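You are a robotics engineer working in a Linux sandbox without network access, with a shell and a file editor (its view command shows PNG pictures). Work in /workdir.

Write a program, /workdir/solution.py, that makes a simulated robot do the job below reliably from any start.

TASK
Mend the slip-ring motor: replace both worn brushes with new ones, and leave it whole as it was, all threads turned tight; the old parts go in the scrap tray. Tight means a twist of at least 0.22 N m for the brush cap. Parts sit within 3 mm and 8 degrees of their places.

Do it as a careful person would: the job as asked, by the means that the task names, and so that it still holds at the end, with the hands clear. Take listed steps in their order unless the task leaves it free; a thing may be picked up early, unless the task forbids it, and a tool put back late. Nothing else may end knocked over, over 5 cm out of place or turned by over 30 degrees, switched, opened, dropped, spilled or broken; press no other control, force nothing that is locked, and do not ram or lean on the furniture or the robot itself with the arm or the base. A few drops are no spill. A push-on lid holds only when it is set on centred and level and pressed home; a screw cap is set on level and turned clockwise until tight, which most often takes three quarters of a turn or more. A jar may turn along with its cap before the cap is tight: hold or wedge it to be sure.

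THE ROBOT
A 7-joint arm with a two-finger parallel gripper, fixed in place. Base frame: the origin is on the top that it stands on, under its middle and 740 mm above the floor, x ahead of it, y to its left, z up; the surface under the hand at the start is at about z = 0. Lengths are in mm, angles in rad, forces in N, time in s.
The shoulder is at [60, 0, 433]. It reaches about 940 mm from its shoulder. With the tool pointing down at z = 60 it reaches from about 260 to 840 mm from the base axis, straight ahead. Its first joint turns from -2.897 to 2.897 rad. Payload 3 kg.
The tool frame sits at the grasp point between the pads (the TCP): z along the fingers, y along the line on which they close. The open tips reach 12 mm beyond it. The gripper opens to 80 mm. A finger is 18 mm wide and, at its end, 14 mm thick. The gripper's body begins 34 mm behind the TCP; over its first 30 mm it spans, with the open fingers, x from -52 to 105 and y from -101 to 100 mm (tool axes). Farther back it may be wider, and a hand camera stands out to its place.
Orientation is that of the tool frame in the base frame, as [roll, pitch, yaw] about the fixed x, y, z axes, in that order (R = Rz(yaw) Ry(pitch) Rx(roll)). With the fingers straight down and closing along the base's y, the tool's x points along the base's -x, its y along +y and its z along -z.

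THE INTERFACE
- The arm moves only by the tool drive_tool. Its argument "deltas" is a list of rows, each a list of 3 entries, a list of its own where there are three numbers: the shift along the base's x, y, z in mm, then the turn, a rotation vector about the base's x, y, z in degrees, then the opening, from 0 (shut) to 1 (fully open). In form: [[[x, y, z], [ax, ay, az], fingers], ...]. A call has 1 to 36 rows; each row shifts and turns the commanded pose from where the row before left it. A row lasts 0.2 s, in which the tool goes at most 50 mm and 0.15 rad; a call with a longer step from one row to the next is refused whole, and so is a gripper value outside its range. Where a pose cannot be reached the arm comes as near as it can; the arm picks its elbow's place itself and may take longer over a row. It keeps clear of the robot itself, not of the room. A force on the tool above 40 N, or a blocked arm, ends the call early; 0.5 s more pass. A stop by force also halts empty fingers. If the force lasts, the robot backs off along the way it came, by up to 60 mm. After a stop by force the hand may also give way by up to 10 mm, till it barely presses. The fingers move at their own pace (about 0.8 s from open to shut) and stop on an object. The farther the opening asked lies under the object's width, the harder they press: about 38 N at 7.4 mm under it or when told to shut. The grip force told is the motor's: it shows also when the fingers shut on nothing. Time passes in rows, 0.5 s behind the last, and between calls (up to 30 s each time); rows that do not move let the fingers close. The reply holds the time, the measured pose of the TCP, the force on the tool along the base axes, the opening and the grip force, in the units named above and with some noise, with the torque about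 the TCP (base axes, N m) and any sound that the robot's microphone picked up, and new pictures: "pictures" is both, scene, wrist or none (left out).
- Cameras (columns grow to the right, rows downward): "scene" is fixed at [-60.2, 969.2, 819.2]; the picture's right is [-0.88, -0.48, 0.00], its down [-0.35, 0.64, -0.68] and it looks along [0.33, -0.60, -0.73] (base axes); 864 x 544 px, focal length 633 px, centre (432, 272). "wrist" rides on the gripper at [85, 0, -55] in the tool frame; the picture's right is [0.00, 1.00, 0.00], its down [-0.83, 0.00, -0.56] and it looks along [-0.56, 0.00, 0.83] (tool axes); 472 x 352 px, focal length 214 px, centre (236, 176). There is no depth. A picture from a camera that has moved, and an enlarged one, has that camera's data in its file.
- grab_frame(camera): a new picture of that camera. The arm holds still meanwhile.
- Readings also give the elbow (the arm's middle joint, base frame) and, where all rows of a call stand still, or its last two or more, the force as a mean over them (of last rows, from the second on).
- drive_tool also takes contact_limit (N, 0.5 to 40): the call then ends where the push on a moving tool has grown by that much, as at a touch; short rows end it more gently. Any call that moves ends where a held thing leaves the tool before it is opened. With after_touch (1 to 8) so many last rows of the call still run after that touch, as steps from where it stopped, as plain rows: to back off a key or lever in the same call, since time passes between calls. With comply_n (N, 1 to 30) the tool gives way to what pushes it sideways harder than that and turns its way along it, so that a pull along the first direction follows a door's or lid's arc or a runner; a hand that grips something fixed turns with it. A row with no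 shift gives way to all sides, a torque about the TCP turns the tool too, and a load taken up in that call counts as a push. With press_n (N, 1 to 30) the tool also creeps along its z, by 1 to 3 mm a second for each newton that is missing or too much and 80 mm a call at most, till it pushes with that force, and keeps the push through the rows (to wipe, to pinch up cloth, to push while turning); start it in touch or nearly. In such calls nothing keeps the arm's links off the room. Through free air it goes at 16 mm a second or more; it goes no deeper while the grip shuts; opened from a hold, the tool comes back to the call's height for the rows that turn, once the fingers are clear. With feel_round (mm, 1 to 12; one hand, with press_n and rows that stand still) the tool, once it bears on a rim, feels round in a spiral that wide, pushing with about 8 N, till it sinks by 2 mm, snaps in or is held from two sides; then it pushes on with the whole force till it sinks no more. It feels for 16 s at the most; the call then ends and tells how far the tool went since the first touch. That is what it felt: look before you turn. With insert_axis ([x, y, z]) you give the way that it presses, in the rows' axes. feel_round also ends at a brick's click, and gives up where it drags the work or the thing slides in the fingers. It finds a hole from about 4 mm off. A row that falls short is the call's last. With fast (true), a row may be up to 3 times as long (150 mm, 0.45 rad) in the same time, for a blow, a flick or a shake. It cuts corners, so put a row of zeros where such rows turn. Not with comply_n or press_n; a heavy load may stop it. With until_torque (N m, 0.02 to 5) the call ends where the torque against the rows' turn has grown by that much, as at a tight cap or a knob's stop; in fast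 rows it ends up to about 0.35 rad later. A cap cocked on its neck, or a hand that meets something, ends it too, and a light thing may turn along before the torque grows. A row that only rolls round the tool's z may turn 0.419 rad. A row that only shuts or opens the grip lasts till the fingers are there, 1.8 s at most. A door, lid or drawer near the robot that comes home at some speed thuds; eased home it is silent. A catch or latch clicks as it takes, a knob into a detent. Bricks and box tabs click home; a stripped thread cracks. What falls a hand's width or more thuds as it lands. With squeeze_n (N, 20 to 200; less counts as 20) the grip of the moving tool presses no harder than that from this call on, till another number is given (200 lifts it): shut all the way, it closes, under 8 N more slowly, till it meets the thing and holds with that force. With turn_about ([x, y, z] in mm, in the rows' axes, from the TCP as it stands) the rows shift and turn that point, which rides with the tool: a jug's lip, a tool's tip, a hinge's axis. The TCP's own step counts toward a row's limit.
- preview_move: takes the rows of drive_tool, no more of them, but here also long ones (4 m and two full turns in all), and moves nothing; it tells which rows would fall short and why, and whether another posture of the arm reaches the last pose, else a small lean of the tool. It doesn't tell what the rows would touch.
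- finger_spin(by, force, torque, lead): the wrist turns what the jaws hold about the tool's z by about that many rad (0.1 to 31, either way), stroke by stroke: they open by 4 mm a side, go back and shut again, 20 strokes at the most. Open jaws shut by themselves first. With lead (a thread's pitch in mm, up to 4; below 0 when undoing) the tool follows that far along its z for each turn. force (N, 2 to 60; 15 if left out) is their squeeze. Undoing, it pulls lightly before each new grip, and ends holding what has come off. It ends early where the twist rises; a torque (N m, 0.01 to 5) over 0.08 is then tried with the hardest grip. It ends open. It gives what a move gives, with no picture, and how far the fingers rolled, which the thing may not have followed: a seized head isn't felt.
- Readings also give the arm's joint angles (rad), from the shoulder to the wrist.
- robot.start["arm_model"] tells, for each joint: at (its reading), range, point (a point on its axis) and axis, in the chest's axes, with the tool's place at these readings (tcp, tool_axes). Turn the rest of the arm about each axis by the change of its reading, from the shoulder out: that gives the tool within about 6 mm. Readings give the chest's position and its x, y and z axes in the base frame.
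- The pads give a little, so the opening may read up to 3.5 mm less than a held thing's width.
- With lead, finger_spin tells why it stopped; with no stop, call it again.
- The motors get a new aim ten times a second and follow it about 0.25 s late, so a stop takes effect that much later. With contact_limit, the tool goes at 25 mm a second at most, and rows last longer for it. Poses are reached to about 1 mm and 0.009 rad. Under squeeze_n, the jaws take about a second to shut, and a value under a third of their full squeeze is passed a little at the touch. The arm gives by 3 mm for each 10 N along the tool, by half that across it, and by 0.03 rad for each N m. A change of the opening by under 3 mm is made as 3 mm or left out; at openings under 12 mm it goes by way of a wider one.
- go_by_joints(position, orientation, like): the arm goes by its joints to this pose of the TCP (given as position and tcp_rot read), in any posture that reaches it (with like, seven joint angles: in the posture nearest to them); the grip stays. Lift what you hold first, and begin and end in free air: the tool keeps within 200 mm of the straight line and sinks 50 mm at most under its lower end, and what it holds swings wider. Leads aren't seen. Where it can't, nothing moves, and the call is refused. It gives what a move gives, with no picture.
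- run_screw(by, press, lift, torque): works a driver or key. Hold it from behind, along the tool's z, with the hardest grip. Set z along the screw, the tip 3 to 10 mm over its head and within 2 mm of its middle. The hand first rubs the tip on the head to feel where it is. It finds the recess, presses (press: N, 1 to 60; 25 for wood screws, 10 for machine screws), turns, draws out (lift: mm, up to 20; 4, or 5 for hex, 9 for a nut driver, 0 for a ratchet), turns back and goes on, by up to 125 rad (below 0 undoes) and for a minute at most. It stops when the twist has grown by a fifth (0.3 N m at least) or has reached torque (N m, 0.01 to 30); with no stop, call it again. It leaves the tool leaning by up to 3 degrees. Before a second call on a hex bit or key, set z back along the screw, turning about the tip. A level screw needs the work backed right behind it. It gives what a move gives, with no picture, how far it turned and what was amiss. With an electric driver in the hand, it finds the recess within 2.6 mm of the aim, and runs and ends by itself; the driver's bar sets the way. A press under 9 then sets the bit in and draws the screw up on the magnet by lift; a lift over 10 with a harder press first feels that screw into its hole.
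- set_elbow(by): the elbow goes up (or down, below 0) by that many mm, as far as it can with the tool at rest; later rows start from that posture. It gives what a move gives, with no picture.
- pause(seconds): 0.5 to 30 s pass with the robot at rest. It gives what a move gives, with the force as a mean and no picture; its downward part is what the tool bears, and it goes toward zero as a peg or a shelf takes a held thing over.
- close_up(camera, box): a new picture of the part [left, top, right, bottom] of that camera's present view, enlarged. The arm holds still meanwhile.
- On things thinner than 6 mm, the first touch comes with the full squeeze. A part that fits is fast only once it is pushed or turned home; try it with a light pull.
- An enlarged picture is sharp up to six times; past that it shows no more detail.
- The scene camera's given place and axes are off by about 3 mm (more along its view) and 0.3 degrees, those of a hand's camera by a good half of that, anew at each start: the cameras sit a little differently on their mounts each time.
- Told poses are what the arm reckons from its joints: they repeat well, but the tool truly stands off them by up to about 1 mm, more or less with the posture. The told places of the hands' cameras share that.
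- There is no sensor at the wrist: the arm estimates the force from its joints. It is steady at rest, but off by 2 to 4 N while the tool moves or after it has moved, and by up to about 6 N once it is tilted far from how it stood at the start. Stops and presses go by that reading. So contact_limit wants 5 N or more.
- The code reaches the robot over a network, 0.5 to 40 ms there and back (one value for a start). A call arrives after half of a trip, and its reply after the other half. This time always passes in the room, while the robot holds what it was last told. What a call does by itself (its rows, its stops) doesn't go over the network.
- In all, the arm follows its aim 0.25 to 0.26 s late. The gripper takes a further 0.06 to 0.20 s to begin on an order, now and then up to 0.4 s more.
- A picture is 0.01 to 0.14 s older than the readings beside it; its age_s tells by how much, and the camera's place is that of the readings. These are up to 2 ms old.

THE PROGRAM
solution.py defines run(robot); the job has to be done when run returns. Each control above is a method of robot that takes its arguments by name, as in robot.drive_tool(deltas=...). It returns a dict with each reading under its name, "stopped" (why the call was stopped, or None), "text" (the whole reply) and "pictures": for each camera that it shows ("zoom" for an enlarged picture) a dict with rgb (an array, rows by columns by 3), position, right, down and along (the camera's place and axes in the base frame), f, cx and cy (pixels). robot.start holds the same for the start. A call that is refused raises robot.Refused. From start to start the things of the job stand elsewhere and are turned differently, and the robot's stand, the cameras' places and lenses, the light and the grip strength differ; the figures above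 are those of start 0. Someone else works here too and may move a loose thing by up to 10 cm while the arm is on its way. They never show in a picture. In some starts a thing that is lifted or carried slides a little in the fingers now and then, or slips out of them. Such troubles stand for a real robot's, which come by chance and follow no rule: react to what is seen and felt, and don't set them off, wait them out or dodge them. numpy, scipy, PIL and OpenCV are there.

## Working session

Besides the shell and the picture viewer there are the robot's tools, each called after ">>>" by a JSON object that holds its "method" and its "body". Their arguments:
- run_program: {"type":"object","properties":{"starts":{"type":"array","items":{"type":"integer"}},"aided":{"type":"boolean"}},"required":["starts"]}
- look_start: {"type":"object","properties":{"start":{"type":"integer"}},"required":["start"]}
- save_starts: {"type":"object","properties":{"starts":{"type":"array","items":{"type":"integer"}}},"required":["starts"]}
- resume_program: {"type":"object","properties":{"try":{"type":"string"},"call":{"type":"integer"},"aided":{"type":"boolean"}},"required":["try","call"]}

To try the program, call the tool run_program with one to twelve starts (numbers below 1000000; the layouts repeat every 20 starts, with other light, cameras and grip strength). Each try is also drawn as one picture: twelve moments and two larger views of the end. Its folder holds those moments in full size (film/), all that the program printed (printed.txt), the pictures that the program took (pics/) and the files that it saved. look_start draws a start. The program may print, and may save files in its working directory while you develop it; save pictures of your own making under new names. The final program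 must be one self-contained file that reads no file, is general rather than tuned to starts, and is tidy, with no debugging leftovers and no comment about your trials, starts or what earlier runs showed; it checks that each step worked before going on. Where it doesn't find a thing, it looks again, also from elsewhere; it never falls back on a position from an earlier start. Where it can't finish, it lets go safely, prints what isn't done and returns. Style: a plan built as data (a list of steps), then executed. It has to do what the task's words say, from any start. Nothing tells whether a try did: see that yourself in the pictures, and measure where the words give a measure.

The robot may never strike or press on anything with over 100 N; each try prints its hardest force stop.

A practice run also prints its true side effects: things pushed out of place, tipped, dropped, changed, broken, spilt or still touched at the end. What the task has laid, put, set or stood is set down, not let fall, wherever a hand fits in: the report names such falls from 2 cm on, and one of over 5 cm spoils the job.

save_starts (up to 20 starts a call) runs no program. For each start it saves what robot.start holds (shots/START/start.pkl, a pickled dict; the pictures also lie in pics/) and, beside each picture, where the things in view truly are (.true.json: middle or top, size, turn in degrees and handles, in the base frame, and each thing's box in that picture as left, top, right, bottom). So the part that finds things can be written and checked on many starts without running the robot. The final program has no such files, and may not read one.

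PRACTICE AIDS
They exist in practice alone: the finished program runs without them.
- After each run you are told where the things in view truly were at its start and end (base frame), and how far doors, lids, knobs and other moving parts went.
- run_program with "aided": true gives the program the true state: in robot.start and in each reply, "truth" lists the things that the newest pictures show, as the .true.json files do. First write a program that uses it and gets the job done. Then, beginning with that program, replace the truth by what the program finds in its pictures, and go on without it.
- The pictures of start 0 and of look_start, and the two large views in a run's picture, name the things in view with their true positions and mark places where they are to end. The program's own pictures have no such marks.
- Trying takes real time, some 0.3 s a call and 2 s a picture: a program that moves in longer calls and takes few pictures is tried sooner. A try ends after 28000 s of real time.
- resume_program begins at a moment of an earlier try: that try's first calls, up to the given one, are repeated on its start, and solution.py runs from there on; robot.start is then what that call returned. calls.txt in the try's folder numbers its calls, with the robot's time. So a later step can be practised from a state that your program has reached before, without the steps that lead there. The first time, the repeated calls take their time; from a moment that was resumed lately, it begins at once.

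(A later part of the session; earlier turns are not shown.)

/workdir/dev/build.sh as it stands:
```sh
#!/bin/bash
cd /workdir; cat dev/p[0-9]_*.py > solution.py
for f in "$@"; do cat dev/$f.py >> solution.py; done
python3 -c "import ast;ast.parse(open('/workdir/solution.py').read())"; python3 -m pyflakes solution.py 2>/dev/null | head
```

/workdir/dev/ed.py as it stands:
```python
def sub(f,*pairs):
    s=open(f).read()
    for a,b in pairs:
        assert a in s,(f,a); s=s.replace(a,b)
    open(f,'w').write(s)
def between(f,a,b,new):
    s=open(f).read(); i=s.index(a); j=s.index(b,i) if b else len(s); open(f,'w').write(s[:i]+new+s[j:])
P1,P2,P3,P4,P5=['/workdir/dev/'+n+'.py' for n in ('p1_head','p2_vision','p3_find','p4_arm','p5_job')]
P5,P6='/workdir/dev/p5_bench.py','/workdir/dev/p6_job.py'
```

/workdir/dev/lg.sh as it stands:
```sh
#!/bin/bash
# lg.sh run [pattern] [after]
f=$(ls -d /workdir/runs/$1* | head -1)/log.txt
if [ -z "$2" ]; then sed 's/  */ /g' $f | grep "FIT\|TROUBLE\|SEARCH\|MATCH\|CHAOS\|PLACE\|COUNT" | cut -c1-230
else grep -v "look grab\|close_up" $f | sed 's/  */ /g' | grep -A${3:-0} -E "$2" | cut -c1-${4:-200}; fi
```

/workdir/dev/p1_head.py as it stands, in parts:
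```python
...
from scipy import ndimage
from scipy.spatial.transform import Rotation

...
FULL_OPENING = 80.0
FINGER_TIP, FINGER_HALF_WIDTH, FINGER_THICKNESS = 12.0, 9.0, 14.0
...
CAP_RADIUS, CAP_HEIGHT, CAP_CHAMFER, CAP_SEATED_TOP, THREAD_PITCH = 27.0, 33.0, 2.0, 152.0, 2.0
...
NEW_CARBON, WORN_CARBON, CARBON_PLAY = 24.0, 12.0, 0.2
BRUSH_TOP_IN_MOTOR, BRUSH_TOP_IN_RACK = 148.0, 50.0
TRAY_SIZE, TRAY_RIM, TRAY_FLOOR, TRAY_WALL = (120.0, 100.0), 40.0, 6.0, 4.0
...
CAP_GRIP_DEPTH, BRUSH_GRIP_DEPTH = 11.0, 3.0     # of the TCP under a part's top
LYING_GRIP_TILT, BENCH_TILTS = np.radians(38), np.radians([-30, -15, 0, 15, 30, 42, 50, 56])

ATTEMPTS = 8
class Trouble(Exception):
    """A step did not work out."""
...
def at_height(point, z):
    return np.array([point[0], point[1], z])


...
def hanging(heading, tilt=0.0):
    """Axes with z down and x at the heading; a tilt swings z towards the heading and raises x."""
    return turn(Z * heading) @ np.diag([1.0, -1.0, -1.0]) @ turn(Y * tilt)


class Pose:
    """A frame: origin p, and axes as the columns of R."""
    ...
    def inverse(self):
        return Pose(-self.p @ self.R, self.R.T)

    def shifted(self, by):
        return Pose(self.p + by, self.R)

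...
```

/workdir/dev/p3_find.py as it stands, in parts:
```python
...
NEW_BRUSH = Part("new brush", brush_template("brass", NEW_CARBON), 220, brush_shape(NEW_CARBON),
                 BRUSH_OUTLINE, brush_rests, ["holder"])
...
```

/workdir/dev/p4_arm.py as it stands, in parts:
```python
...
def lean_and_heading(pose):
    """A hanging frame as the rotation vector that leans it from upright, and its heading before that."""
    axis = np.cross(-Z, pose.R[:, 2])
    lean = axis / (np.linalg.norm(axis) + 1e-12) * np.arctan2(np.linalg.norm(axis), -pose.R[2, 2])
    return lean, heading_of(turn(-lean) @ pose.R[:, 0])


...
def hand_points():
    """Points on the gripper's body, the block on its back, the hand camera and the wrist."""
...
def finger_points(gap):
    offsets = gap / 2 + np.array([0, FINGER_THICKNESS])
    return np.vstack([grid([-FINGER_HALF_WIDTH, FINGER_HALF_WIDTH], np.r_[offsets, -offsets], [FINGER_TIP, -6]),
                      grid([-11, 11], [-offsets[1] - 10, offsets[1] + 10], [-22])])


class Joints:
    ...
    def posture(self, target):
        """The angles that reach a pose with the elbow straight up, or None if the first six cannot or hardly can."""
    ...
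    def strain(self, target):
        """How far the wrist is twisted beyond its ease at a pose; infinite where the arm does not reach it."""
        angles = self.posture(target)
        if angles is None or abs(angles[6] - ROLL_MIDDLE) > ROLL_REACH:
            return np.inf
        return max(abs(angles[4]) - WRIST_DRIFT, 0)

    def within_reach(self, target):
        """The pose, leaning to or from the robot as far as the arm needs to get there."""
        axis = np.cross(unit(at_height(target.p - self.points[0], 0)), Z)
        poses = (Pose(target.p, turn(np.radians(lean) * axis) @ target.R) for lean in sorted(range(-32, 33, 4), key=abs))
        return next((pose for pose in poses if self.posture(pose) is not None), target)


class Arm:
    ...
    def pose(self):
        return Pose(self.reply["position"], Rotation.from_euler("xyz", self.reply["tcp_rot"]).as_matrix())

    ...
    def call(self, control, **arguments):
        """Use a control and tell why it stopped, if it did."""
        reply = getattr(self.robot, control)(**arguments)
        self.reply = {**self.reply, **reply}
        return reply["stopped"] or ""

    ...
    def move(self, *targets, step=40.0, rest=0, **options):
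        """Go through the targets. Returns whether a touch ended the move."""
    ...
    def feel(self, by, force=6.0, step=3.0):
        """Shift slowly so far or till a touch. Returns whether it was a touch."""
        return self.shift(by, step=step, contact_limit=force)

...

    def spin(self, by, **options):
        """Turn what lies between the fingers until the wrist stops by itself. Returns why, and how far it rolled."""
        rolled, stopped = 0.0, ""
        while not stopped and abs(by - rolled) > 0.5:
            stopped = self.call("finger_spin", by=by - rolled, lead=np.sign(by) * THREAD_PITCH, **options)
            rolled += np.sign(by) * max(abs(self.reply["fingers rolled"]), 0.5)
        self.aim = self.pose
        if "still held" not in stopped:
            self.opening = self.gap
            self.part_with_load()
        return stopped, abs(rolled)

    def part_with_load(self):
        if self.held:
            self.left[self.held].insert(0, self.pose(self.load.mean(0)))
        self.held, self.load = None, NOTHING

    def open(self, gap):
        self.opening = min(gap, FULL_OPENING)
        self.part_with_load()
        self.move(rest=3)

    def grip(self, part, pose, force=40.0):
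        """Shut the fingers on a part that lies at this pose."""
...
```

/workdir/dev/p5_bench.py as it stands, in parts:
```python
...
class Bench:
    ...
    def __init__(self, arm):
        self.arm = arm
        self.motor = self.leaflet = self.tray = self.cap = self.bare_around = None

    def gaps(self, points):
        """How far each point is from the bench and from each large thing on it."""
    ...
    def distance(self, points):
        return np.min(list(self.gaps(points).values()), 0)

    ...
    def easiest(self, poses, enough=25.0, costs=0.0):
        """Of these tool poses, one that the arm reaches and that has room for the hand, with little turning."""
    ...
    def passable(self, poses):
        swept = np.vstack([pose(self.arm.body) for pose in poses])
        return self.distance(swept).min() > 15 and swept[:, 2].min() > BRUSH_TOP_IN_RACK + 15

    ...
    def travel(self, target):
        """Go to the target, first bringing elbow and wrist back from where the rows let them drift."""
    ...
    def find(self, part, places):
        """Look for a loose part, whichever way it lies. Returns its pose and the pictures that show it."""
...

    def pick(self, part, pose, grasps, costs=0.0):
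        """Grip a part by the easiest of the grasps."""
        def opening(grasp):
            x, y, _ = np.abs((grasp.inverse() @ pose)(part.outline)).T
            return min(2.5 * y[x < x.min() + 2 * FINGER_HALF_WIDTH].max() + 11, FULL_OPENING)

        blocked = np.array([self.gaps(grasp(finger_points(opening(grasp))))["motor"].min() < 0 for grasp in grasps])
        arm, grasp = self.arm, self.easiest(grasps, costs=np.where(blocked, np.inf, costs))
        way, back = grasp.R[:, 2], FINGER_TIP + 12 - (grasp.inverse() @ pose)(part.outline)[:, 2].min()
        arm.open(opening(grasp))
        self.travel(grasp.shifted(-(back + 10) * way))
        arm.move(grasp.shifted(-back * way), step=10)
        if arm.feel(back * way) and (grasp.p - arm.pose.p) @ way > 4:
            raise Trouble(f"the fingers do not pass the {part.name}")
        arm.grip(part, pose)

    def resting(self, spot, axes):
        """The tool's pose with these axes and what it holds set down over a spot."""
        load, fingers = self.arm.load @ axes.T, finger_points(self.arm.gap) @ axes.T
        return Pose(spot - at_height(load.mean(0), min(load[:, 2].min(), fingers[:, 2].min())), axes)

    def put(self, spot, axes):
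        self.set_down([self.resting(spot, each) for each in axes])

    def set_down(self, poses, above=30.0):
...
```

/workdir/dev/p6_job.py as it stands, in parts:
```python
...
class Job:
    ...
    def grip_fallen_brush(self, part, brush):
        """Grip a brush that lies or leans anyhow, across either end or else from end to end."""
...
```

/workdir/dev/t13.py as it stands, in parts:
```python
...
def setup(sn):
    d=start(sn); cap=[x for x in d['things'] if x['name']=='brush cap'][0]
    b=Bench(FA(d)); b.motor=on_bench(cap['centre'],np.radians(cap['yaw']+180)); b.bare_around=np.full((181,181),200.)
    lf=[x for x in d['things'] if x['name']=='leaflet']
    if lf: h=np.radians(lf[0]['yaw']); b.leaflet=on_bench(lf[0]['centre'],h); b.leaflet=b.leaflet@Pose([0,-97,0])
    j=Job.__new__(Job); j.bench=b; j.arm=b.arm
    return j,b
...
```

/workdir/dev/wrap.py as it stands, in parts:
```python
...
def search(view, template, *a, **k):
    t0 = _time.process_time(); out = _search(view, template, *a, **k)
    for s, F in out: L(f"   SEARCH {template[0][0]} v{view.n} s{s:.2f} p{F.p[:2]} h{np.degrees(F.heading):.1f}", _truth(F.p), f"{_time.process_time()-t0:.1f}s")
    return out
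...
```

```bash
cd /workdir; cat > dev/t15.py <<'EOF'
exec(open('/workdir/dev/t13.py').read().split("class Got")[0])
j,b=setup(12)
R=hanging(np.arctan2(.98,-.22),np.pi/2); br=Pose(np.array([174,169,5.])-23*R[:,2],R)
def pick(part,pose,grasps,costs=None):
    rows=[]
    for g in grasps:
        gp={k:v.min() for k,v in b.gaps(g(hand_points())).items()}; k=min(gp,key=gp.get)
        l,h=lean_and_heading(g)
        rows.append((gp[k],k,np.degrees(h).round(),np.degrees(l[:2]).round(),g.p.round(),j.arm.joints.strain(g),j.arm.joints.posture(g)))
    for r in sorted(rows,key=lambda r:-r[0])[:14]: print(*r)
b.pick=pick
j.grip_fallen_brush(NEW_BRUSH,br)
EOF
python3 dev/t15.py
```

```text
3.0214008868356075 stand 13.0 [-7. 29.] [174. 169.  16.] inf [ 0.99  0.68  0.    2.7   1.16  0.39 -3.58]
-0.6175413075810354 stand 33.0 [-16.  25.] [174. 169.  16.] inf [ 1.04  0.67  0.    2.72  0.81  0.32 -3.51]
-1.5571970671935667 holder -167.0 [-9. 41.] [174. 169.  16.] 0 [ 0.84  0.71  0.    2.63  0.78  0.58 -0.21]
-3.0703601566535355 motor 173.0 [ 5. 42.] [174. 169.  16.] 0 [ 0.76  0.71  0.    2.65  1.12  0.62 -0.29]
-3.4762979464425854 stand 173.0 [ 4. 30.] [174. 169.  16.] 0.2683292049039081 [ 0.92  0.68  0.    2.69  1.47  0.45 -0.47]
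-3.476297946442614 stand -167.0 [-7. 29.] [174. 169.  16.] 0 [ 0.99  0.68  0.    2.7   1.16  0.39 -0.44]
-3.476297946442614 stand -147.0 [-16.  25.] [174. 169.  16.] 0 [ 1.04  0.67  0.    2.72  0.81  0.32 -0.37]
-3.672785261376603 motor -7.0 [ 4. 30.] [174. 169.  16.] inf [ 0.92  0.68  0.    2.69  1.47  0.45 -3.61]
-4.771889451252989 motor 173.0 [ 7. 56.] [174. 169.  15.] 0 [ 0.62  0.79  0.    2.54  0.85  0.84 -0.17]
-6.918166724312933 motor 173.0 [ 6. 50.] [174. 169.  16.] 0 [ 0.67  0.75  0.    2.59  0.95  0.74 -0.22]
-8.217285975081158 holder -117.0 [-37.  19.] [170. 187.  16.] 0 [ 1.05  0.7   0.    2.59 -0.06  0.58  0.01]
-8.282238044060662 motor -147.0 [-23.  35.] [174. 169.  16.] 0 [ 0.91  0.7   0.    2.63  0.43  0.56 -0.12]
-11.372546772592472 stand 63.0 [-27.  14.] [170. 187.  16.] 0 [ 1.02  0.66  0.    2.73 -0.14  0.27 -3.07]
-11.372546772592472 stand -117.0 [-27.  14.] [170. 187.  16.] 0 [ 1.02  0.66  0.    2.73 -0.14  0.27  0.07]
```

```bash
cd /workdir; cat > dev/t16.py <<'EOF'
import glob,re,numpy as np,sys
want=sys.argv[1]
for f in sorted(glob.glob('runs/0[2-9]*/log.txt')):
    L=open(f).read().split('\n')
    for i,l in enumerate(L):
        if l.startswith('TROUBLE') and 'slipped' in l:
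            chaos=L[i-1].startswith('CHAOS')
            prev=L[i-2] if chaos else L[i-1]
            w=l.split()[1]
            part='cap' if ('cap' in w and 'right_brush' not in w) else 'worn' if 'scrap' in w else 'new'
            if part!=want: continue
            m=re.search(r'p\[([^\]]*)\]',prev); p=np.array(m.group(1).split(),float)
            key={'cap':'PLACE cap','worn':'PLACE worn','new':'PLACE new'}[part]
            res=''
            for k in L[i+1:]:
                if key in k or 'not found' in k:
                    m=re.search(r'centre\[([^\]]*)\]',k)
                    if m:
                        c=np.array(m.group(1).split(),float); res=f"d{np.hypot(*(c-p)[:2]):.0f} z{c[2]:.0f} "+k[k.find('tilt'):]
                    else: res='LOST'
                    break
            print(f[5:-8],'C' if chaos else 'R',w[-32:],p.round().astype(int),res)
EOF
python3 dev/t16.py cap
```

```text
020_start9 R take_cap_off/shift [523  14 195] 
022_start10 R take_cap_off/put/travel [148 351 170] 
024_start20 C park_cap/put/feel/shift [131 360  31] 
024_start22 R park_cap/unscrew_cap/shift [359 380 194] 
024_start36 R park_cap/put/travel [ 373 -162  194] d60 z14 tilt 180
024_start39 R park_cap/put/travel [418 -52 194] 
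025_start20 R park_cap/unscrew_cap/shift [311 379 194] d1 z140 tilt 0
025_start27 R park_cap/unscrew_cap/shift [260 429 196] d0 z139 tilt 0
025_start32 R screw_cap_on/shift [110 360  52] d2 z16 tilt 0
027_start40 C park_cap/put/travel [159 351 315] d13 z16 tilt 0
027_start41 C park_cap/put/travel [302 419 315] LOST
027_start45 R screw_cap_on/travel [306 299 193] d47 z16 tilt 0
027_start49 R screw_cap_on/shift [391 150  52] d12 z16 tilt 0
027_start56 C park_cap/put/feel/shift [420 -50  16] d1 z17 tilt 0
027_start56 R screw_cap_on/travel [420 -49 133] d22 z16 tilt 0
031_start64 C park_cap/unscrew_cap [260 431 172] d1 z140 tilt 0
031_start66 C park_cap/unscrew_cap [360 279 167] d1 z139 tilt 0
031_start66 C park_cap/unscrew_cap [360 280 174] d1 z139 tilt 0
031_start68 C park_cap/unscrew_cap/feel/shift [310 430 158] d1 z139 tilt 0
031_start68 C screw_cap_on/feel/shift [310 430 146] d0 z139 tilt 0
031_start69 C park_cap/put/travel [457  83 196] LOST
031_start76 C park_cap/unscrew_cap [ 330 -260  166] d1 z140 tilt 0
031_start76 C park_cap/put/travel [422 -50 143] d9 z16 tilt 0
031_start78 C park_cap/unscrew_cap [ 230 -310  194] d0 z139 tilt 0
031_start78 C park_cap/unscrew_cap [ 231 -310  176] d1 z139 tilt 0
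031_start78 R park_cap/put/travel [ 382 -132  214] d156 z17 tilt 180
031_start79 C park_cap/unscrew_cap [ 330 -260  167] d0 z139 tilt 0
035_start18 R park_cap/put/set_down/travel [ 411 -111  154] d183 z15 tilt 0
035_start18 R screw_cap_on/travel [ 411 -111  176] d9 z16 tilt 0
035_start32 C park_cap/unscrew_cap [310 279 165] d1 z139 tilt 0
035_start36 R park_cap/put/set_down/travel [420 -60  53] d17 z15 tilt 0
035_start4 C park_cap/unscrew_cap [261 430 195] d1 z140 tilt 0
035_start8 C park_cap/put/set_down/travel [209 405 194] LOST
035_start9 C park_cap/put/set_down/travel [401 170  54] d168 z17 tilt 180
```

```bash
cd /workdir; cat > /tmp/e.py <<'EOF'
exec(open('/workdir/dev/ed.py').read())
between(P4,"    def spin(self","    def part_with_load(",'''    def spin(self, by, **options):
        """Turn what is held until the wrist stops by itself. Returns why, and how far it rolled."""
        part, start, rolled = self.held, self.aim, 0.0
        self.held = None
        for _ in range(ATTEMPTS):
            stopped = self.call("finger_spin", by=by - rolled, lead=np.sign(by) * THREAD_PITCH, **options)
            self.aim, rolled = self.pose, rolled + np.sign(by) * abs(self.reply["fingers rolled"])
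            if "force on the tool" in stopped:      # one finger met the part early: take it anew by its middle
                self.opening = FULL_OPENING
                self.move(rest=3)
                self.move(Pose(at_height(start.p, self.aim.p[2]), start.R), rest=1)
            elif stopped or abs(by - rolled) < 0.5:
                break
        self.held, self.opening = part, 0.0
        if "still held" not in stopped:
            self.opening = self.gap
            self.part_with_load()
        return stopped, abs(rolled)

''')
between(P5,"    def pick(self","    def resting(",'''    def pick(self, part, pose, grasps, costs=0.0):
        """Grip a part by the easiest of the grasps, avoiding those that have failed."""
        def opening(grasp):
            x, y, _ = np.abs((grasp.inverse() @ pose)(part.outline)).T
            return min(2.5 * y[x < x.min() + 2 * FINGER_HALF_WIDTH].max() + 11, FULL_OPENING)

        def handicap(grasp):
            if self.gaps(grasp(finger_points(opening(grasp))))["motor"].min() < 0:
                return np.inf
            fingers = [each([[0, 0, 0], [0, 20, 0], [0, -20, 0]]) for each in (grasp, *self.failed_grasps)]
            return 60 * sum(distance.directed_hausdorff(fingers[0], other)[0] < 10 for other in fingers[1:])

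        arm, grasp = self.arm, self.easiest(grasps, costs=np.add(costs, [handicap(grasp) for grasp in grasps]))
        self.failed_grasps.append(grasp)
        arm.open(opening(grasp))
        way, back = grasp.R[:, 2], FINGER_TIP + 12 - (grasp.inverse() @ pose)(part.outline)[:, 2].min()
        ready = grasp.shifted(-back * way)
        self.travel(arm.joints.within_reach(ready.shifted(max(CLUTTER_HEIGHT - ready(arm.body)[:, 2].min(), 10) * Z)))
        if arm.move(ready, step=5, contact_limit=12) or arm.feel(back * way) and (grasp.p - arm.pose.p) @ way > 4:
            raise Trouble(f"the fingers do not pass the {part.name}")
        arm.grip(part, pose)
        self.failed_grasps.pop()

''')
sub(P5,("self.motor = self.leaflet = self.tray = self.cap = self.bare_around = None","self.motor = self.leaflet = self.tray = self.cap = self.bare_around = None\n        self.failed_grasps = []"),
 ("BRUSH_TOP_IN_RACK + 15","CLUTTER_HEIGHT"))
sub(P1,("from scipy.spatial.transform","from scipy.spatial import distance\nfrom scipy.spatial.transform"),
 ("BRUSH_TOP_IN_MOTOR, BRUSH_TOP_IN_RACK = 148.0, 50.0","BRUSH_TOP_IN_MOTOR, BRUSH_TOP_IN_RACK, CLUTTER_HEIGHT = 148.0, 50.0, 65.0"),
 ("np.radians([-30, -15, 0, 15, 30, 42, 50, 56])","np.radians([-30, -22, -12, 0, 15, 28, 36, 43, 50, 56])"))
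EOF
python3 /tmp/e.py; dev/build.sh wrap; python3 dev/t16.py new | grep " R "; python3 dev/t16.py worn | grep " R "
```

```text
020_start8 R fit_brush/see_held_brush/travel [234 356 203] 
022_start13 R fit_brush/draw_brush/feel/shift [ 699 -175   71] 
022_start14 R see_held_brush/step_aside/travel [294 250 199] 
031_start60 R see_held_brush/step_aside/travel [200 340 198] d95 z5 tilt 90
031_start60 R new_brush/right_brush/put/travel [172 274  93] d53 z8 tilt 90
031_start78 R let_go/feel/shift [412 -86  82] 
033_start116 R fit_brush/step_aside/travel [ 219 -126  116] d149 z27 tilt 0
033_start116 R /right_brush/put/set_down/travel [375 -64  93] d48 z4 tilt 90
033_start139 R fit_brush/step_aside/travel [ 160 -230  114] d46 z27 tilt 0
035_start13 R fit_brush/step_aside/travel [ 610 -226  116] d74 z19 tilt 66
035_start13 R h/right_brush/draw_up/feel/shift [ 403 -191   46] d6 z9 tilt 90
035_start19 R fit_brush/step_aside/travel [ 287 -179  145] d57 z8 tilt 90
020_start4 R scrap_brush/travel [226 798 104] 
024_start27 R scrap_brush/step_aside/travel [124 429 212] 
024_start27 R rap_brush/lay_in_tray/put/travel [229 774 199] 
024_start32 R scrap_brush/step_aside/travel [174 465 145] 
024_start33 R brush/lay_in_tray/put/feel/shift [346 120  90] 
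025_start20 R rap_brush/lay_in_tray/put/travel [280 730  99] 
025_start27 R rap_brush/lay_in_tray/put/travel [230 741 108] 
025_start36 R /find_tray/lookouts/hover/travel [ 669 -231  200] 
027_start45 R /find_tray/lookouts/hover/travel [329 620 200] 
027_start56 R scrap_brush/step_aside/travel [ 550 -126  115] d30 z7 tilt 90
027_start58 R rap_brush/lay_in_tray/put/travel [ 582 -280  100] d528 z10 tilt 0
027_start58 R /find_tray/lookouts/hover/travel [ 507 -220  199] d39 z6 tilt 90
031_start60 R /find_tray/lookouts/hover/travel [194 621 200] d119 z33 tilt 0
031_start61 R scrap_brush/step_aside/travel [241 431 222] d74 z20 tilt 90
033_start119 R scrap_brush/step_aside/travel [ 332 -125  160] d47 z8 tilt 90
033_start139 R /lay_in_tray/set_down/feel/shift [ 638 -234   79] 
035_start18 R /find_tray/lookouts/hover/travel [ 532 -247  200] d74 z5 tilt 90
035_start19 R scrap_brush/step_aside/travel [ 351 -125  212] d386 z81 tilt 0
```

```bash
cd /workdir; cat > /tmp/e.py <<'EOF'
exec(open('/workdir/dev/ed.py').read())
between(P5,"            fingers = [each(","        arm, grasp = self.arm, self.easiest(",'''            return 60 * sum(np.linalg.norm(grasp.p - other.p) < 10 and abs(grasp.R[:, 1] @ other.R[:, 1]) > 0.96
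                            for other in self.failed_grasps)

''')
sub(P5,("or arm.feel(back * way) and (grasp.p - arm.pose.p) @ way > 4:","or (arm.feel(back * way) and (grasp.p - arm.pose.p) @ way > 4):"))
sub(P1,("from scipy.spatial import distance\n",""))
EOF
python3 /tmp/e.py; dev/build.sh wrap
```

```text
(no output)
```

>>> {"method": "run_program", "body": {"starts": [140,141,142,143,144,145,146,147,148,149,150,151], "aided": true}}

```text
start 140: the program ran to its end; ended at 389 s after 149 calls; force stops 0; side effects: none; picture: runs/036_start140/film.png
truly, at the start (base frame, mm): new brush middle [320.0, 232.0, 27.0], turned -90.0 degrees; new brush middle [320.0, 188.0, 27.0], turned -90.0 degrees; brush cap middle [310.0, 380.0, 135.0], turned -90.0 degrees; scrap tray top [280.0, 710.0, 6.0], turned -90.0 degrees; leaflet middle [502.0, 448.0, 133.0], turned -91.0 degrees
truly, at the end (base frame, mm): worn brush middle [280.0, 690.0, 29.0], turned 61.0 degrees; worn brush middle [281.0, 733.0, 29.0], turned -90.0 degrees; scrap tray top [280.0, 710.0, 6.0], turned -90.0 degrees; scrap tray middle [280.0, 710.0, 20.0], turned -90.0 degrees; leaflet middle [502.0, 448.0, 133.0], turned -91.0 degrees
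Done.

start 141: the program ran to its end; ended at 391 s after 149 calls; force stops 0; side effects: none; picture: runs/036_start141/film.png
truly, at the start (base frame, mm): new brush middle [370.0, 282.0, 27.0], turned -90.0 degrees; new brush middle [370.0, 238.0, 27.0], turned -90.0 degrees; brush cap middle [360.0, 430.0, 135.0], turned -90.0 degrees; scrap tray top [330.0, 760.0, 6.0], turned -90.0 degrees
truly, at the end (base frame, mm): brush cap middle [360.0, 430.0, 135.0], turned -12.0 degrees; worn brush middle [334.0, 739.0, 29.0], turned 60.0 degrees; worn brush middle [323.0, 768.0, 11.0], turned 65.0 degrees; scrap tray top [331.0, 761.0, 6.0], turned -90.0 degrees; scrap tray middle [331.0, 761.0, 20.0], turned -90.0 degrees
Done.

start 142: the program ran to its end; ended at 387 s after 150 calls; force stops 0; side effects: none; picture: runs/036_start142/film.png
truly, at the start (base frame, mm): new brush middle [370.0, 232.0, 27.0], turned -90.0 degrees; new brush middle [370.0, 188.0, 27.0], turned -90.0 degrees; brush cap middle [360.0, 380.0, 135.0], turned -90.0 degrees; scrap tray top [330.0, 710.0, 6.0], turned -90.0 degrees; leaflet middle [610.0, 528.0, 133.0], turned -97.0 degrees; scrap tray middle [330.0, 710.0, 20.0], turned -90.0 degrees
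truly, at the end (base frame, mm): brush cap middle [360.0, 380.0, 135.0], turned -38.0 degrees; worn brush middle [330.0, 691.0, 29.0], turned 61.0 degrees; worn brush middle [331.0, 732.0, 29.0], turned -120.0 degrees; scrap tray top [330.0, 710.0, 6.0], turned -90.0 degrees; scrap tray middle [330.0, 710.0, 20.0], turned -90.0 degrees; leaflet middle [610.0, 528.0, 133.0], turned -97.0 degrees
Done.

start 143: the program ran to its end; ended at 717 s after 313 calls; force stops 0; side effects: none; picture: runs/036_start143/film.png
truly, at the start (base frame, mm): new brush middle [370.0, 182.0, 27.0], turned -90.0 degrees; new brush middle [370.0, 138.0, 27.0], turned -90.0 degrees; brush cap middle [360.0, 330.0, 135.0], turned -90.0 degrees; scrap tray top [330.0, 660.0, 6.0], turned -90.0 degrees
truly, at the end (base frame, mm): brush cap middle [360.0, 330.0, 135.0], turned 36.0 degrees; worn brush middle [330.0, 641.0, 29.0], turned 60.0 degrees; worn brush middle [329.0, 683.0, 29.0], turned -89.0 degrees; scrap tray top [330.0, 660.0, 6.0], turned -90.0 degrees; scrap tray middle [330.0, 660.0, 20.0], turned -90.0 degrees
Trouble with 'screw the cap on': the part slipped out of the fingers
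Trouble with 'screw the cap on': the part slipped out of the fingers
Done.
568s #257 park_cap/put/set_down/travel: the arm does not reach its aim

start 144: the program ran to its end; ended at 451 s after 188 calls; force stops 0; side effects: none; picture: runs/036_start144/film.png
truly, at the start (base frame, mm): new brush middle [270.0, 282.0, 27.0], turned -90.0 degrees; new brush middle [270.0, 238.0, 27.0], turned -90.0 degrees; brush cap middle [260.0, 430.0, 135.0], turned -90.0 degrees; scrap tray top [230.0, 760.0, 6.0], turned -90.0 degrees; leaflet middle [453.0, 565.0, 133.0], turned -95.0 degrees
truly, at the end (base frame, mm): brush cap middle [260.0, 430.0, 135.0], turned -6.0 degrees; worn brush middle [233.0, 743.0, 11.0], turned -133.0 degrees; worn brush middle [230.0, 784.0, 29.0], turned -120.0 degrees; scrap tray top [230.0, 760.0, 6.0], turned -90.0 degrees; scrap tray middle [230.0, 760.0, 20.0], turned -90.0 degrees; leaflet middle [453.0, 565.0, 133.0], turned -95.0 degrees
Trouble with 'scrap the second worn brush': the part slipped out of the fingers
Done.
397s #163 gather_scrap/find/look_from_two_sides/hover/easiest: the hand cannot get there
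397s #163 gather_scrap/find/look_from_two_sides/hover/easiest: the hand cannot get there

start 145: the program ran to its end; ended at 390 s after 153 calls; force stops 0; side effects: none; picture: runs/036_start145/film.png
truly, at the start (base frame, mm): new brush middle [370.0, 132.0, 27.0], turned -90.0 degrees; new brush middle [370.0, 88.0, 27.0], turned -90.0 degrees; brush cap middle [360.0, 280.0, 135.0], turned -90.0 degrees; scrap tray top [330.0, 610.0, 6.0], turned -90.0 degrees; leaflet middle [614.0, 256.0, 133.0], turned -84.0 degrees
truly, at the end (base frame, mm): brush cap middle [360.0, 280.0, 135.0], turned 77.0 degrees; worn brush middle [335.0, 592.0, 29.0], turned 62.0 degrees; worn brush middle [332.0, 633.0, 29.0], turned -88.0 degrees; scrap tray top [330.0, 610.0, 6.0], turned -90.0 degrees; scrap tray middle [330.0, 610.0, 20.0], turned -90.0 degrees
Done.

start 146: the program ran to its end; ended at 384 s after 153 calls; force stops 0; side effects: none; picture: runs/036_start146/film.png
truly, at the start (base frame, mm): new brush middle [370.0, 132.0, 27.0], turned -90.0 degrees; new brush middle [370.0, 88.0, 27.0], turned -90.0 degrees; brush cap middle [360.0, 280.0, 135.0], turned -90.0 degrees; scrap tray top [330.0, 610.0, 6.0], turned -90.0 degrees; leaflet middle [615.0, 241.0, 133.0], turned -85.0 degrees
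truly, at the end (base frame, mm): brush cap middle [360.0, 280.0, 135.0], turned 86.0 degrees; worn brush middle [333.0, 589.0, 29.0], turned 60.0 degrees; worn brush middle [331.0, 632.0, 29.0], turned -90.0 degrees; scrap tray top [330.0, 610.0, 6.0], turned -90.0 degrees; scrap tray middle [330.0, 610.0, 20.0], turned -90.0 degrees
Done.

start 147: the program ran to its end; ended at 389 s after 151 calls; force stops 0; side effects: none; picture: runs/036_start147/film.png
truly, at the start (base frame, mm): new brush middle [270.0, 282.0, 27.0], turned -90.0 degrees; new brush middle [270.0, 238.0, 27.0], turned -90.0 degrees; brush cap middle [260.0, 430.0, 135.0], turned -90.0 degrees; scrap tray top [230.0, 760.0, 6.0], turned -90.0 degrees
truly, at the end (base frame, mm): brush cap middle [260.0, 430.0, 135.0], turned -13.0 degrees; worn brush middle [228.0, 741.0, 29.0], turned 62.0 degrees; worn brush middle [230.0, 785.0, 29.0], turned -120.0 degrees; scrap tray top [230.0, 760.0, 6.0], turned -90.0 degrees; scrap tray middle [230.0, 760.0, 20.0], turned -90.0 degrees
Done.

start 148: the program ran to its end; ended at 431 s after 172 calls; force stops 0; side effects: none; picture: runs/036_start148/film.png
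truly, at the start (base frame, mm): new brush middle [320.0, 282.0, 27.0], turned -90.0 degrees; new brush middle [320.0, 238.0, 27.0], turned -90.0 degrees; brush cap middle [310.0, 430.0, 135.0], turned -90.0 degrees; scrap tray top [280.0, 760.0, 6.0], turned -90.0 degrees; leaflet middle [538.0, 540.0, 133.0], turned -110.0 degrees
truly, at the end (base frame, mm): brush cap middle [310.0, 430.0, 135.0], turned -43.0 degrees; worn brush middle [279.0, 737.0, 29.0], turned 60.0 degrees; worn brush middle [269.0, 765.0, 11.0], turned 50.0 degrees; scrap tray top [280.0, 761.0, 6.0], turned -90.0 degrees; scrap tray middle [280.0, 761.0, 20.0], turned -90.0 degrees; leaflet middle [538.0, 540.0, 133.0], turned -110.0 degrees
Trouble with 'fit the first new brush': the part slipped out of the fingers
Done.

start 149: the program ran to its end; ended at 408 s after 149 calls; force stops 0; side effects: none; picture: runs/036_start149/film.png
truly, at the start (base frame, mm): new brush middle [426.0, -97.0, 27.0], turned -135.0 degrees; new brush middle [395.0, -129.0, 27.0], turned -135.0 degrees; brush cap middle [523.0, 14.0, 135.0], turned -135.0 degrees; scrap tray top [735.0, 269.0, 6.0], turned -135.0 degrees; leaflet middle [732.0, -135.0, 133.0], turned -121.0 degrees
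truly, at the end (base frame, mm): brush cap middle [523.0, 14.0, 135.0], turned -153.0 degrees; worn brush middle [719.0, 256.0, 29.0], turned 16.0 degrees; worn brush middle [751.0, 286.0, 29.0], turned -135.0 degrees; scrap tray top [735.0, 269.0, 6.0], turned -135.0 degrees; scrap tray middle [735.0, 269.0, 20.0], turned -135.0 degrees
Done.

start 150: the program ran to its end; ended at 403 s after 150 calls; force stops 0; side effects: none; picture: runs/036_start150/film.png
truly, at the start (base frame, mm): new brush middle [320.0, 232.0, 27.0], turned -90.0 degrees; new brush middle [320.0, 188.0, 27.0], turned -90.0 degrees; brush cap middle [310.0, 380.0, 135.0], turned -90.0 degrees; scrap tray top [280.0, 710.0, 6.0], turned -90.0 degrees; leaflet middle [560.0, 434.0, 133.0], turned -86.0 degrees
truly, at the end (base frame, mm): brush cap middle [310.0, 380.0, 135.0], turned 79.0 degrees; worn brush middle [279.0, 691.0, 29.0], turned 60.0 degrees; worn brush middle [280.0, 732.0, 29.0], turned -90.0 degrees; scrap tray top [280.0, 710.0, 6.0], turned -90.0 degrees; scrap tray middle [280.0, 710.0, 20.0], turned -90.0 degrees; leaflet middle [560.0, 434.0, 133.0], turned -86.0 degrees
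Done.

start 151: the program ran to its end; ended at 382 s after 149 calls; force stops 0; side effects: none; picture: runs/036_start151/film.png
truly, at the start (base frame, mm): new brush middle [370.0, 132.0, 27.0], turned -90.0 degrees; new brush middle [370.0, 88.0, 27.0], turned -90.0 degrees; brush cap middle [360.0, 280.0, 135.0], turned -90.0 degrees; scrap tray top [330.0, 610.0, 6.0], turned -90.0 degrees; leaflet middle [579.0, 372.0, 133.0], turned -96.0 degrees
truly, at the end (base frame, mm): worn brush middle [329.0, 590.0, 29.0], turned 60.0 degrees; worn brush middle [330.0, 632.0, 29.0], turned -90.0 degrees; scrap tray top [330.0, 610.0, 6.0], turned -90.0 degrees; scrap tray middle [330.0, 610.0, 20.0], turned -90.0 degrees; leaflet middle [579.0, 372.0, 133.0], turned -96.0 degrees
Done.
```

```bash
cd /workdir; python3 dev/t16.py cap | tail -2; dev/lg.sh 036_start143 | grep "PLACE cap\|TROUBLE" | cut -c1-170; dev/lg.sh 036_start143 "^#(25[4-9]|26[01]) " 0 220; dev/lg.sh 036_start144 "^#(16[0-5]) " 1 200
```

```text
036_start143 R screw_cap_on/travel [328 333 193] d61 z16 tilt 0
036_start143 R screw_cap_on/travel [200 345 192] d153 z27 tilt 90
TROUBLE screw_cap_on/travel ('the part slipped out of the fingers',)
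 PLACE cap q0.72 centre[274.93 304.78 16.36] axis[ 0. 0. -1.] | brush cap [275.0, 305.0, 17.0] yaw -76.0 tilt 0
TROUBLE screw_cap_on/travel ('the part slipped out of the fingers',)
 PLACE cap q0.85 centre[ 69.45 266.3 26.93] axis[ 0.72 0.69 -0. ] | brush cap [70.0, 267.0, 27.0] yaw -46.0 tilt 90
 PLACE cap q0.76 centre[161.59 352.75 27.04] axis[-0. 1. -0.] | brush cap [162.0, 353.0, 27.0] yaw 0.0 tilt 90
 PLACE cap q0.67 centre[161.94 353.55 17.34] axis[ 0.07 0.03 -1. ] | brush cap [162.0, 353.0, 17.0] yaw -70.0 tilt 180
 PLACE cap q0.72 centre[157.56 364.32 26.72] axis[-0.86 0.52 -0. ] | brush cap [158.0, 365.0, 27.0] yaw -121.0 tilt 90
TROUBLE park_cap/put/set_down/travel ('the arm does not reach its aim',)
 PLACE cap q0.81 centre[166.53 348.15 16.06] axis[ 0. 0. -1.] | brush cap [166.0, 348.0, 17.0] yaw -104.0 tilt 0
#254 559.3 park_cap/grip_fallen_cap/pick/feel/shift p[159.6 364.3 31.8] h-31.3 l[11.53 18.61] n18 e[0.75 0.76 1.37] F[0.1, -0.5, -0.1] M0.07 g78.4/0.1 q[-0.43 2.44 1.81 0.64 -2.9 ] 
#255 560.9 park_cap/grip_fallen_cap/pick/grip p[159.6 364.3 31.8] h-31.3 l[11.59 18.7 ] n3 e[0.75 0.76 1.37] F[0.2, -0.4, -0.1] M0.05 g52.8/30.8 q[-0.43 2.44 1.81 0.64 -2.9 ] 
#256 563.6 park_cap/grip_fallen_cap/feel/shift p[159.8 364.4 60.7] h-31.2 l[11.49 18.63] n11 e[0.95 0.86 0.27] F[1.3, -1.2, -3.3] M0.05 g52.8/31.0 q[-0.47 2.5 1.73 0.62 -2.84] 
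#257 567.7 park_cap/put/set_down/travel p[158.6 359.9 106.3] h-30.4 l[ -8.5 -15.08] n15 e[ 1.78 6.84 48.98] F[-0.6, -2.3, 1.3] M0.22 g52.8/31.0 q[-0.66 2.67 0.28 0.21 -1.29] 
--
#258 569.2 park_cap/put/set_down/travel/swing_over p[158.6 358.8 214.5] h-30.4 l[ -8.54 -15.38] n4 e[ 0. -1.1 -0.5] F[-0.3, -1.6, 0.8] M0.05 g52.8/30.8 q[-1.51 2.73 -0.54 0.58 -0.77] 
#259 572.4 park_cap/put/set_down/travel/swing_over/take_posture p[157. 353.5 107.9] h-29.8 l[-24.77 -42.99] F[0.8, -1.5, 0.1] M0.1 g52.8/30.7 q[ 0.03 2.41 -0.93 0.99 -0.21] 
#260 573.9 park_cap/put/set_down/travel p[156.6 352.5 56.8] h-30.1 l[-25.18 -43.75] n5 e[-0.22 -0.56 -0.52] F[1.2, -2.1, 1.4] M0.12 g52.8/30.6 q[ 0.02 2.33 -0.97 0.96 -0.13] 
#261 577.0 park_cap/put/set_down/feel/shift p[156.6 352.7 27.4] h-30.1 l[-25.18 -43.75] n15 e[-0.16 -0.19 12.24] F[0.0, -0.4, 1.5] M0.03 g52.8/31.2 q[ 0.01 2.28 -1. 0.93 -0.09] stopped in row 13: the force on the tool ch
#160 395.1 gather_scrap/count_scrap/hover/travel p[280.5 761.5 170.1] h180.0 l[-0.02 -0.23] n3 e[ 0.7 -0.6 0.1] F[-0.6, 1.3, -0.4] M0.08 g79.6/0.1 q[-0.54 0.82 0.56 1.17 1.12] 
 COUNT 1 v34
#162 396.7 gather_scrap/find/lookouts/hover/travel p[241. 781.1 199.9] h179.9 l[ 3.87 -0.69] n5 e[ 1.3 0.14 -0.1 ] F[0.0, 1.2, -0.5] M0.03 g79.6/0.1 q[-0.59 0.91 0.61 1.11 1.14] 
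TROUBLE gather_scrap/find/look_from_two_sides/hover/easiest ('the hand cannot get there',)
--
#164 406.0 gather_scrap/find/lookouts/hover/travel p[133.9 380.2 200.6] h-179.8 l[0.26 0. ] n16 e[ 0.39 -0.27 0.6 ] F[-1.6, 2.3, 0.3] M0.01 g79.6/0.0 q[-1.02 2.76 0.27 0.33 1.18] 
#166 406.9 gather_scrap/find/look_from_two_sides/hover/travel p[134. 380.4 200.6] h-179.8 l[0.26 0. ] F[-1.7, 2.2, 0.3] M0.0 g79.6/0.0 q[-1.02 2.76 0.28 0.34 1.18] 
```

>>> {"method": "run_program", "body": {"starts": [152,153,154,155,156,157,158,159,160,161,162,163], "aided": true}}

```text
start 152: the program ran to its end; ended at 403 s after 153 calls; force stops 0; side effects: none; picture: runs/037_start152/film.png
truly, at the start (base frame, mm): new brush middle [320.0, 132.0, 27.0], turned -90.0 degrees; new brush middle [320.0, 88.0, 27.0], turned -90.0 degrees; brush cap middle [310.0, 280.0, 135.0], turned -90.0 degrees; scrap tray top [280.0, 610.0, 6.0], turned -90.0 degrees
truly, at the end (base frame, mm): worn brush middle [280.0, 589.0, 29.0], turned 61.0 degrees; worn brush middle [281.0, 631.0, 29.0], turned -90.0 degrees; scrap tray top [280.0, 610.0, 6.0], turned -90.0 degrees; scrap tray middle [280.0, 610.0, 20.0], turned -90.0 degrees; leaflet middle [515.0, 372.0, 133.0], turned -100.0 degrees
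Done.

start 153: the program ran to its end; ended at 401 s after 151 calls; force stops 0; side effects: none; picture: runs/037_start153/film.png
truly, at the start (base frame, mm): new brush middle [699.0, -176.0, 27.0], turned -45.0 degrees; new brush middle [730.0, -207.0, 27.0], turned -45.0 degrees; brush cap middle [587.0, -78.0, 135.0], turned -45.0 degrees; scrap tray top [332.0, 134.0, 6.0], turned -45.0 degrees
truly, at the end (base frame, mm): brush cap middle [587.0, -78.0, 135.0], turned -55.0 degrees; worn brush middle [349.0, 119.0, 29.0], turned 165.0 degrees; worn brush middle [318.0, 150.0, 29.0], turned -15.0 degrees; scrap tray top [332.0, 134.0, 6.0], turned -45.0 degrees; scrap tray middle [332.0, 134.0, 20.0], turned -45.0 degrees
Done.

start 154: the program ran to its end; ended at 464 s after 186 calls; force stops 0; side effects: none; picture: runs/037_start154/film.png
truly, at the start (base frame, mm): new brush middle [370.0, 182.0, 27.0], turned -90.0 degrees; new brush middle [370.0, 138.0, 27.0], turned -90.0 degrees; brush cap middle [360.0, 330.0, 135.0], turned -90.0 degrees; scrap tray top [330.0, 660.0, 6.0], turned -90.0 degrees
truly, at the end (base frame, mm): brush cap middle [360.0, 330.0, 135.0], turned -38.0 degrees; worn brush middle [331.0, 640.0, 29.0], turned 60.0 degrees; worn brush middle [330.0, 682.0, 29.0], turned -90.0 degrees; scrap tray top [330.0, 660.0, 6.0], turned -90.0 degrees; scrap tray middle [330.0, 660.0, 20.0], turned -90.0 degrees
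Trouble with 'screw the cap on': the part slipped out of the fingers
Done.

start 155: the program ran to its end; ended at 396 s after 149 calls; force stops 0; side effects: none; picture: runs/037_start155/film.png
truly, at the start (base frame, mm): new brush middle [370.0, 132.0, 27.0], turned -90.0 degrees; new brush middle [370.0, 88.0, 27.0], turned -90.0 degrees; brush cap middle [360.0, 280.0, 135.0], turned -90.0 degrees; scrap tray top [330.0, 610.0, 6.0], turned -90.0 degrees; scrap tray middle [330.0, 610.0, 20.0], turned -90.0 degrees
truly, at the end (base frame, mm): brush cap middle [360.0, 280.0, 135.0], turned 46.0 degrees; worn brush middle [329.0, 591.0, 29.0], turned 61.0 degrees; worn brush middle [329.0, 631.0, 29.0], turned -89.0 degrees; scrap tray top [330.0, 610.0, 6.0], turned -90.0 degrees; scrap tray middle [330.0, 610.0, 20.0], turned -90.0 degrees
Done.

start 156: the program ran to its end; ended at 392 s after 148 calls; force stops 0; side effects: none; picture: runs/037_start156/film.png
truly, at the start (base frame, mm): new brush middle [182.0, -270.0, 27.0], turned 180.0 degrees; new brush middle [138.0, -270.0, 27.0], turned 180.0 degrees; brush cap middle [330.0, -260.0, 135.0], turned 180.0 degrees; scrap tray top [660.0, -230.0, 6.0], turned 180.0 degrees; leaflet middle [228.0, -453.0, 133.0], turned 176.0 degrees
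truly, at the end (base frame, mm): brush cap middle [330.0, -260.0, 135.0], turned -12.0 degrees; worn brush middle [641.0, -232.0, 29.0], turned -29.0 degrees; worn brush middle [682.0, -232.0, 29.0], turned -179.0 degrees; scrap tray top [660.0, -230.0, 6.0], turned 180.0 degrees; scrap tray middle [660.0, -230.0, 20.0], turned 180.0 degrees
Done.

start 157: the program ran to its end; ended at 497 s after 206 calls; force stops 0; side effects: none; picture: runs/037_start157/film.png
truly, at the start (base frame, mm): new brush middle [370.0, 132.0, 27.0], turned -90.0 degrees; new brush middle [370.0, 88.0, 27.0], turned -90.0 degrees; brush cap middle [360.0, 280.0, 135.0], turned -90.0 degrees; scrap tray top [330.0, 610.0, 6.0], turned -90.0 degrees; leaflet middle [643.0, 229.0, 133.0], turned -92.0 degrees
truly, at the end (base frame, mm): brush cap middle [360.0, 280.0, 135.0], turned -73.0 degrees; worn brush middle [332.0, 590.0, 29.0], turned 61.0 degrees; worn brush middle [332.0, 633.0, 29.0], turned -89.0 degrees; scrap tray top [330.0, 610.0, 6.0], turned -90.0 degrees; scrap tray middle [330.0, 610.0, 20.0], turned -90.0 degrees
Trouble with 'screw the cap on': the part slipped out of the fingers
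Done.

start 158: the program ran to its end; ended at 417 s after 151 calls; force stops 0; side effects: none; picture: runs/037_start158/film.png
truly, at the start (base frame, mm): new brush middle [82.0, -320.0, 27.0], turned 180.0 degrees; new brush middle [38.0, -320.0, 27.0], turned 180.0 degrees; brush cap middle [230.0, -310.0, 135.0], turned 180.0 degrees; scrap tray top [560.0, -280.0, 6.0], turned 180.0 degrees
truly, at the end (base frame, mm): worn brush middle [539.0, -281.0, 29.0], turned -30.0 degrees; worn brush middle [582.0, -280.0, 29.0], turned -180.0 degrees; scrap tray top [560.0, -280.0, 6.0], turned 180.0 degrees; scrap tray middle [560.0, -280.0, 20.0], turned 180.0 degrees; leaflet middle [292.0, -543.0, 133.0], turned -179.0 degrees
Done.

start 159: the program ran to its end; ended at 390 s after 150 calls; force stops 0; side effects: none; picture: runs/037_start159/film.png
truly, at the start (base frame, mm): new brush middle [182.0, -270.0, 27.0], turned 180.0 degrees; new brush middle [138.0, -270.0, 27.0], turned 180.0 degrees; brush cap middle [330.0, -260.0, 135.0], turned 180.0 degrees; scrap tray top [660.0, -230.0, 6.0], turned 180.0 degrees; leaflet middle [443.0, -498.0, 133.0], turned -162.0 degrees
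truly, at the end (base frame, mm): brush cap middle [330.0, -260.0, 135.0], turned -15.0 degrees; worn brush middle [641.0, -231.0, 29.0], turned -30.0 degrees; worn brush middle [683.0, -232.0, 29.0], turned -179.0 degrees; scrap tray top [660.0, -230.0, 6.0], turned 180.0 degrees; scrap tray middle [660.0, -230.0, 20.0], turned 180.0 degrees; leaflet middle [443.0, -498.0, 133.0], turned -162.0 degrees
Done.

start 160: the program ran to its end; ended at 403 s after 161 calls; force stops 0; side effects: none; picture: runs/037_start160/film.png
truly, at the start (base frame, mm): new brush middle [320.0, 232.0, 27.0], turned -90.0 degrees; new brush middle [320.0, 188.0, 27.0], turned -90.0 degrees; brush cap middle [310.0, 380.0, 135.0], turned -90.0 degrees; scrap tray top [280.0, 710.0, 6.0], turned -90.0 degrees
truly, at the end (base frame, mm): brush cap middle [310.0, 380.0, 135.0], turned 112.0 degrees; worn brush middle [280.0, 687.0, 29.0], turned 59.0 degrees; worn brush middle [279.0, 731.0, 29.0], turned -90.0 degrees; scrap tray top [280.0, 710.0, 6.0], turned -90.0 degrees; scrap tray middle [280.0, 710.0, 20.0], turned -90.0 degrees; leaflet middle [502.0, 448.0, 133.0], turned -91.0 degrees
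Done.
285s #125 screw_cap_on/park_cap/find_cap/see_upright_cap/measure: the cap is not seen clearly

start 161: the program ran to its end; ended at 394 s after 149 calls; force stops 0; side effects: none; picture: runs/037_start161/film.png
truly, at the start (base frame, mm): new brush middle [370.0, 282.0, 27.0], turned -90.0 degrees; new brush middle [370.0, 238.0, 27.0], turned -90.0 degrees; brush cap middle [360.0, 430.0, 135.0], turned -90.0 degrees; scrap tray top [330.0, 760.0, 6.0], turned -90.0 degrees
truly, at the end (base frame, mm): worn brush middle [333.0, 737.0, 29.0], turned 60.0 degrees; worn brush middle [320.0, 765.0, 11.0], turned 59.0 degrees; scrap tray top [330.0, 761.0, 6.0], turned -90.0 degrees; scrap tray middle [330.0, 761.0, 20.0], turned -90.0 degrees
Done.

start 162: the program ran to its end; ended at 426 s after 174 calls; force stops 0; side effects: none; picture: runs/037_start162/film.png
truly, at the start (base frame, mm): new brush middle [370.0, 232.0, 27.0], turned -90.0 degrees; new brush middle [370.0, 188.0, 27.0], turned -90.0 degrees; brush cap middle [360.0, 380.0, 135.0], turned -90.0 degrees; scrap tray top [330.0, 710.0, 6.0], turned -90.0 degrees
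truly, at the end (base frame, mm): worn brush middle [332.0, 732.0, 29.0], turned -119.0 degrees; worn brush middle [339.0, 683.0, 11.0], turned -19.0 degrees; scrap tray top [330.0, 710.0, 6.0], turned -90.0 degrees; scrap tray middle [330.0, 710.0, 20.0], turned -90.0 degrees; leaflet middle [610.0, 528.0, 133.0], turned -97.0 degrees
Trouble with 'scrap the first worn brush': the part slipped out of the fingers
Done.

start 163: the program ran to its end; ended at 387 s after 147 calls; force stops 0; side effects: none; picture: runs/037_start163/film.png
truly, at the start (base frame, mm): new brush middle [370.0, 182.0, 27.0], turned -90.0 degrees; new brush middle [370.0, 138.0, 27.0], turned -90.0 degrees; brush cap middle [360.0, 330.0, 135.0], turned -90.0 degrees; scrap tray top [330.0, 660.0, 6.0], turned -90.0 degrees; leaflet middle [596.0, 318.0, 133.0], turned -85.0 degrees
truly, at the end (base frame, mm): worn brush middle [330.0, 637.0, 29.0], turned 59.0 degrees; worn brush middle [330.0, 681.0, 29.0], turned -90.0 degrees; scrap tray top [330.0, 660.0, 6.0], turned -90.0 degrees; scrap tray middle [330.0, 660.0, 20.0], turned -90.0 degrees
Done.
```

```bash
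cd /workdir; grep -il "crack" runs/*/log.txt | head; grep -h -o "sound[^)]*" runs/03*/log.txt | sort | uniq -c | sort -rn | head; python3 - <<'EOF'
import glob,re,numpy as np
out=[]
for f in sorted(glob.glob('runs/03[3-7]*/log.txt')):
    L=[l for l in open(f) if l.startswith('#')]
    for i,l in enumerate(L):
        if ' screw_cap_on/grip ' in l:
            m=lambda s: float(re.search(r' M(-?[\d.]+)',s).group(1))
            sp=[x for x in L[:i] if 'screw_cap_on/spin' in x][-1]
            g=re.search(r' g[\d.]+/([\d.]+)',L[i+1]).group(1)
            out.append((m(L[i]),m(L[i+1]),float(g),float(re.search(r'\((-?[\d.]+), \d+\)',sp).group(1))))
o=np.array(out); print(len(o)); print(np.percentile(o,[0,10,50,90,100],axis=0).round(2)); print(np.sort(o[:,1]-o[:,0]).round(2))
EOF
```

```text
43
[[-2.000e-01 -2.000e-02  2.000e+01  2.000e-02]
 [-1.500e-01  1.200e-01  2.196e+01  1.487e+01]
 [ 2.000e-02  3.500e-01  2.490e+01  1.504e+01]
 [ 1.600e-01  5.300e-01  2.748e+01  1.580e+01]
 [ 2.900e-01  6.200e-01  3.020e+01  1.672e+01]]
[0.07 0.07 0.11 0.13 0.14 0.16 0.18 0.19 0.2  0.21 0.21 0.22 0.23 0.23
 0.24 0.27 0.28 0.3  0.3  0.32 0.36 0.36 0.36 0.36 0.37 0.38 0.38 0.39
 0.4  0.42 0.42 0.45 0.46 0.47 0.48 0.49 0.52 0.56 0.56 0.56 0.59 0.64
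 0.7 ]
```

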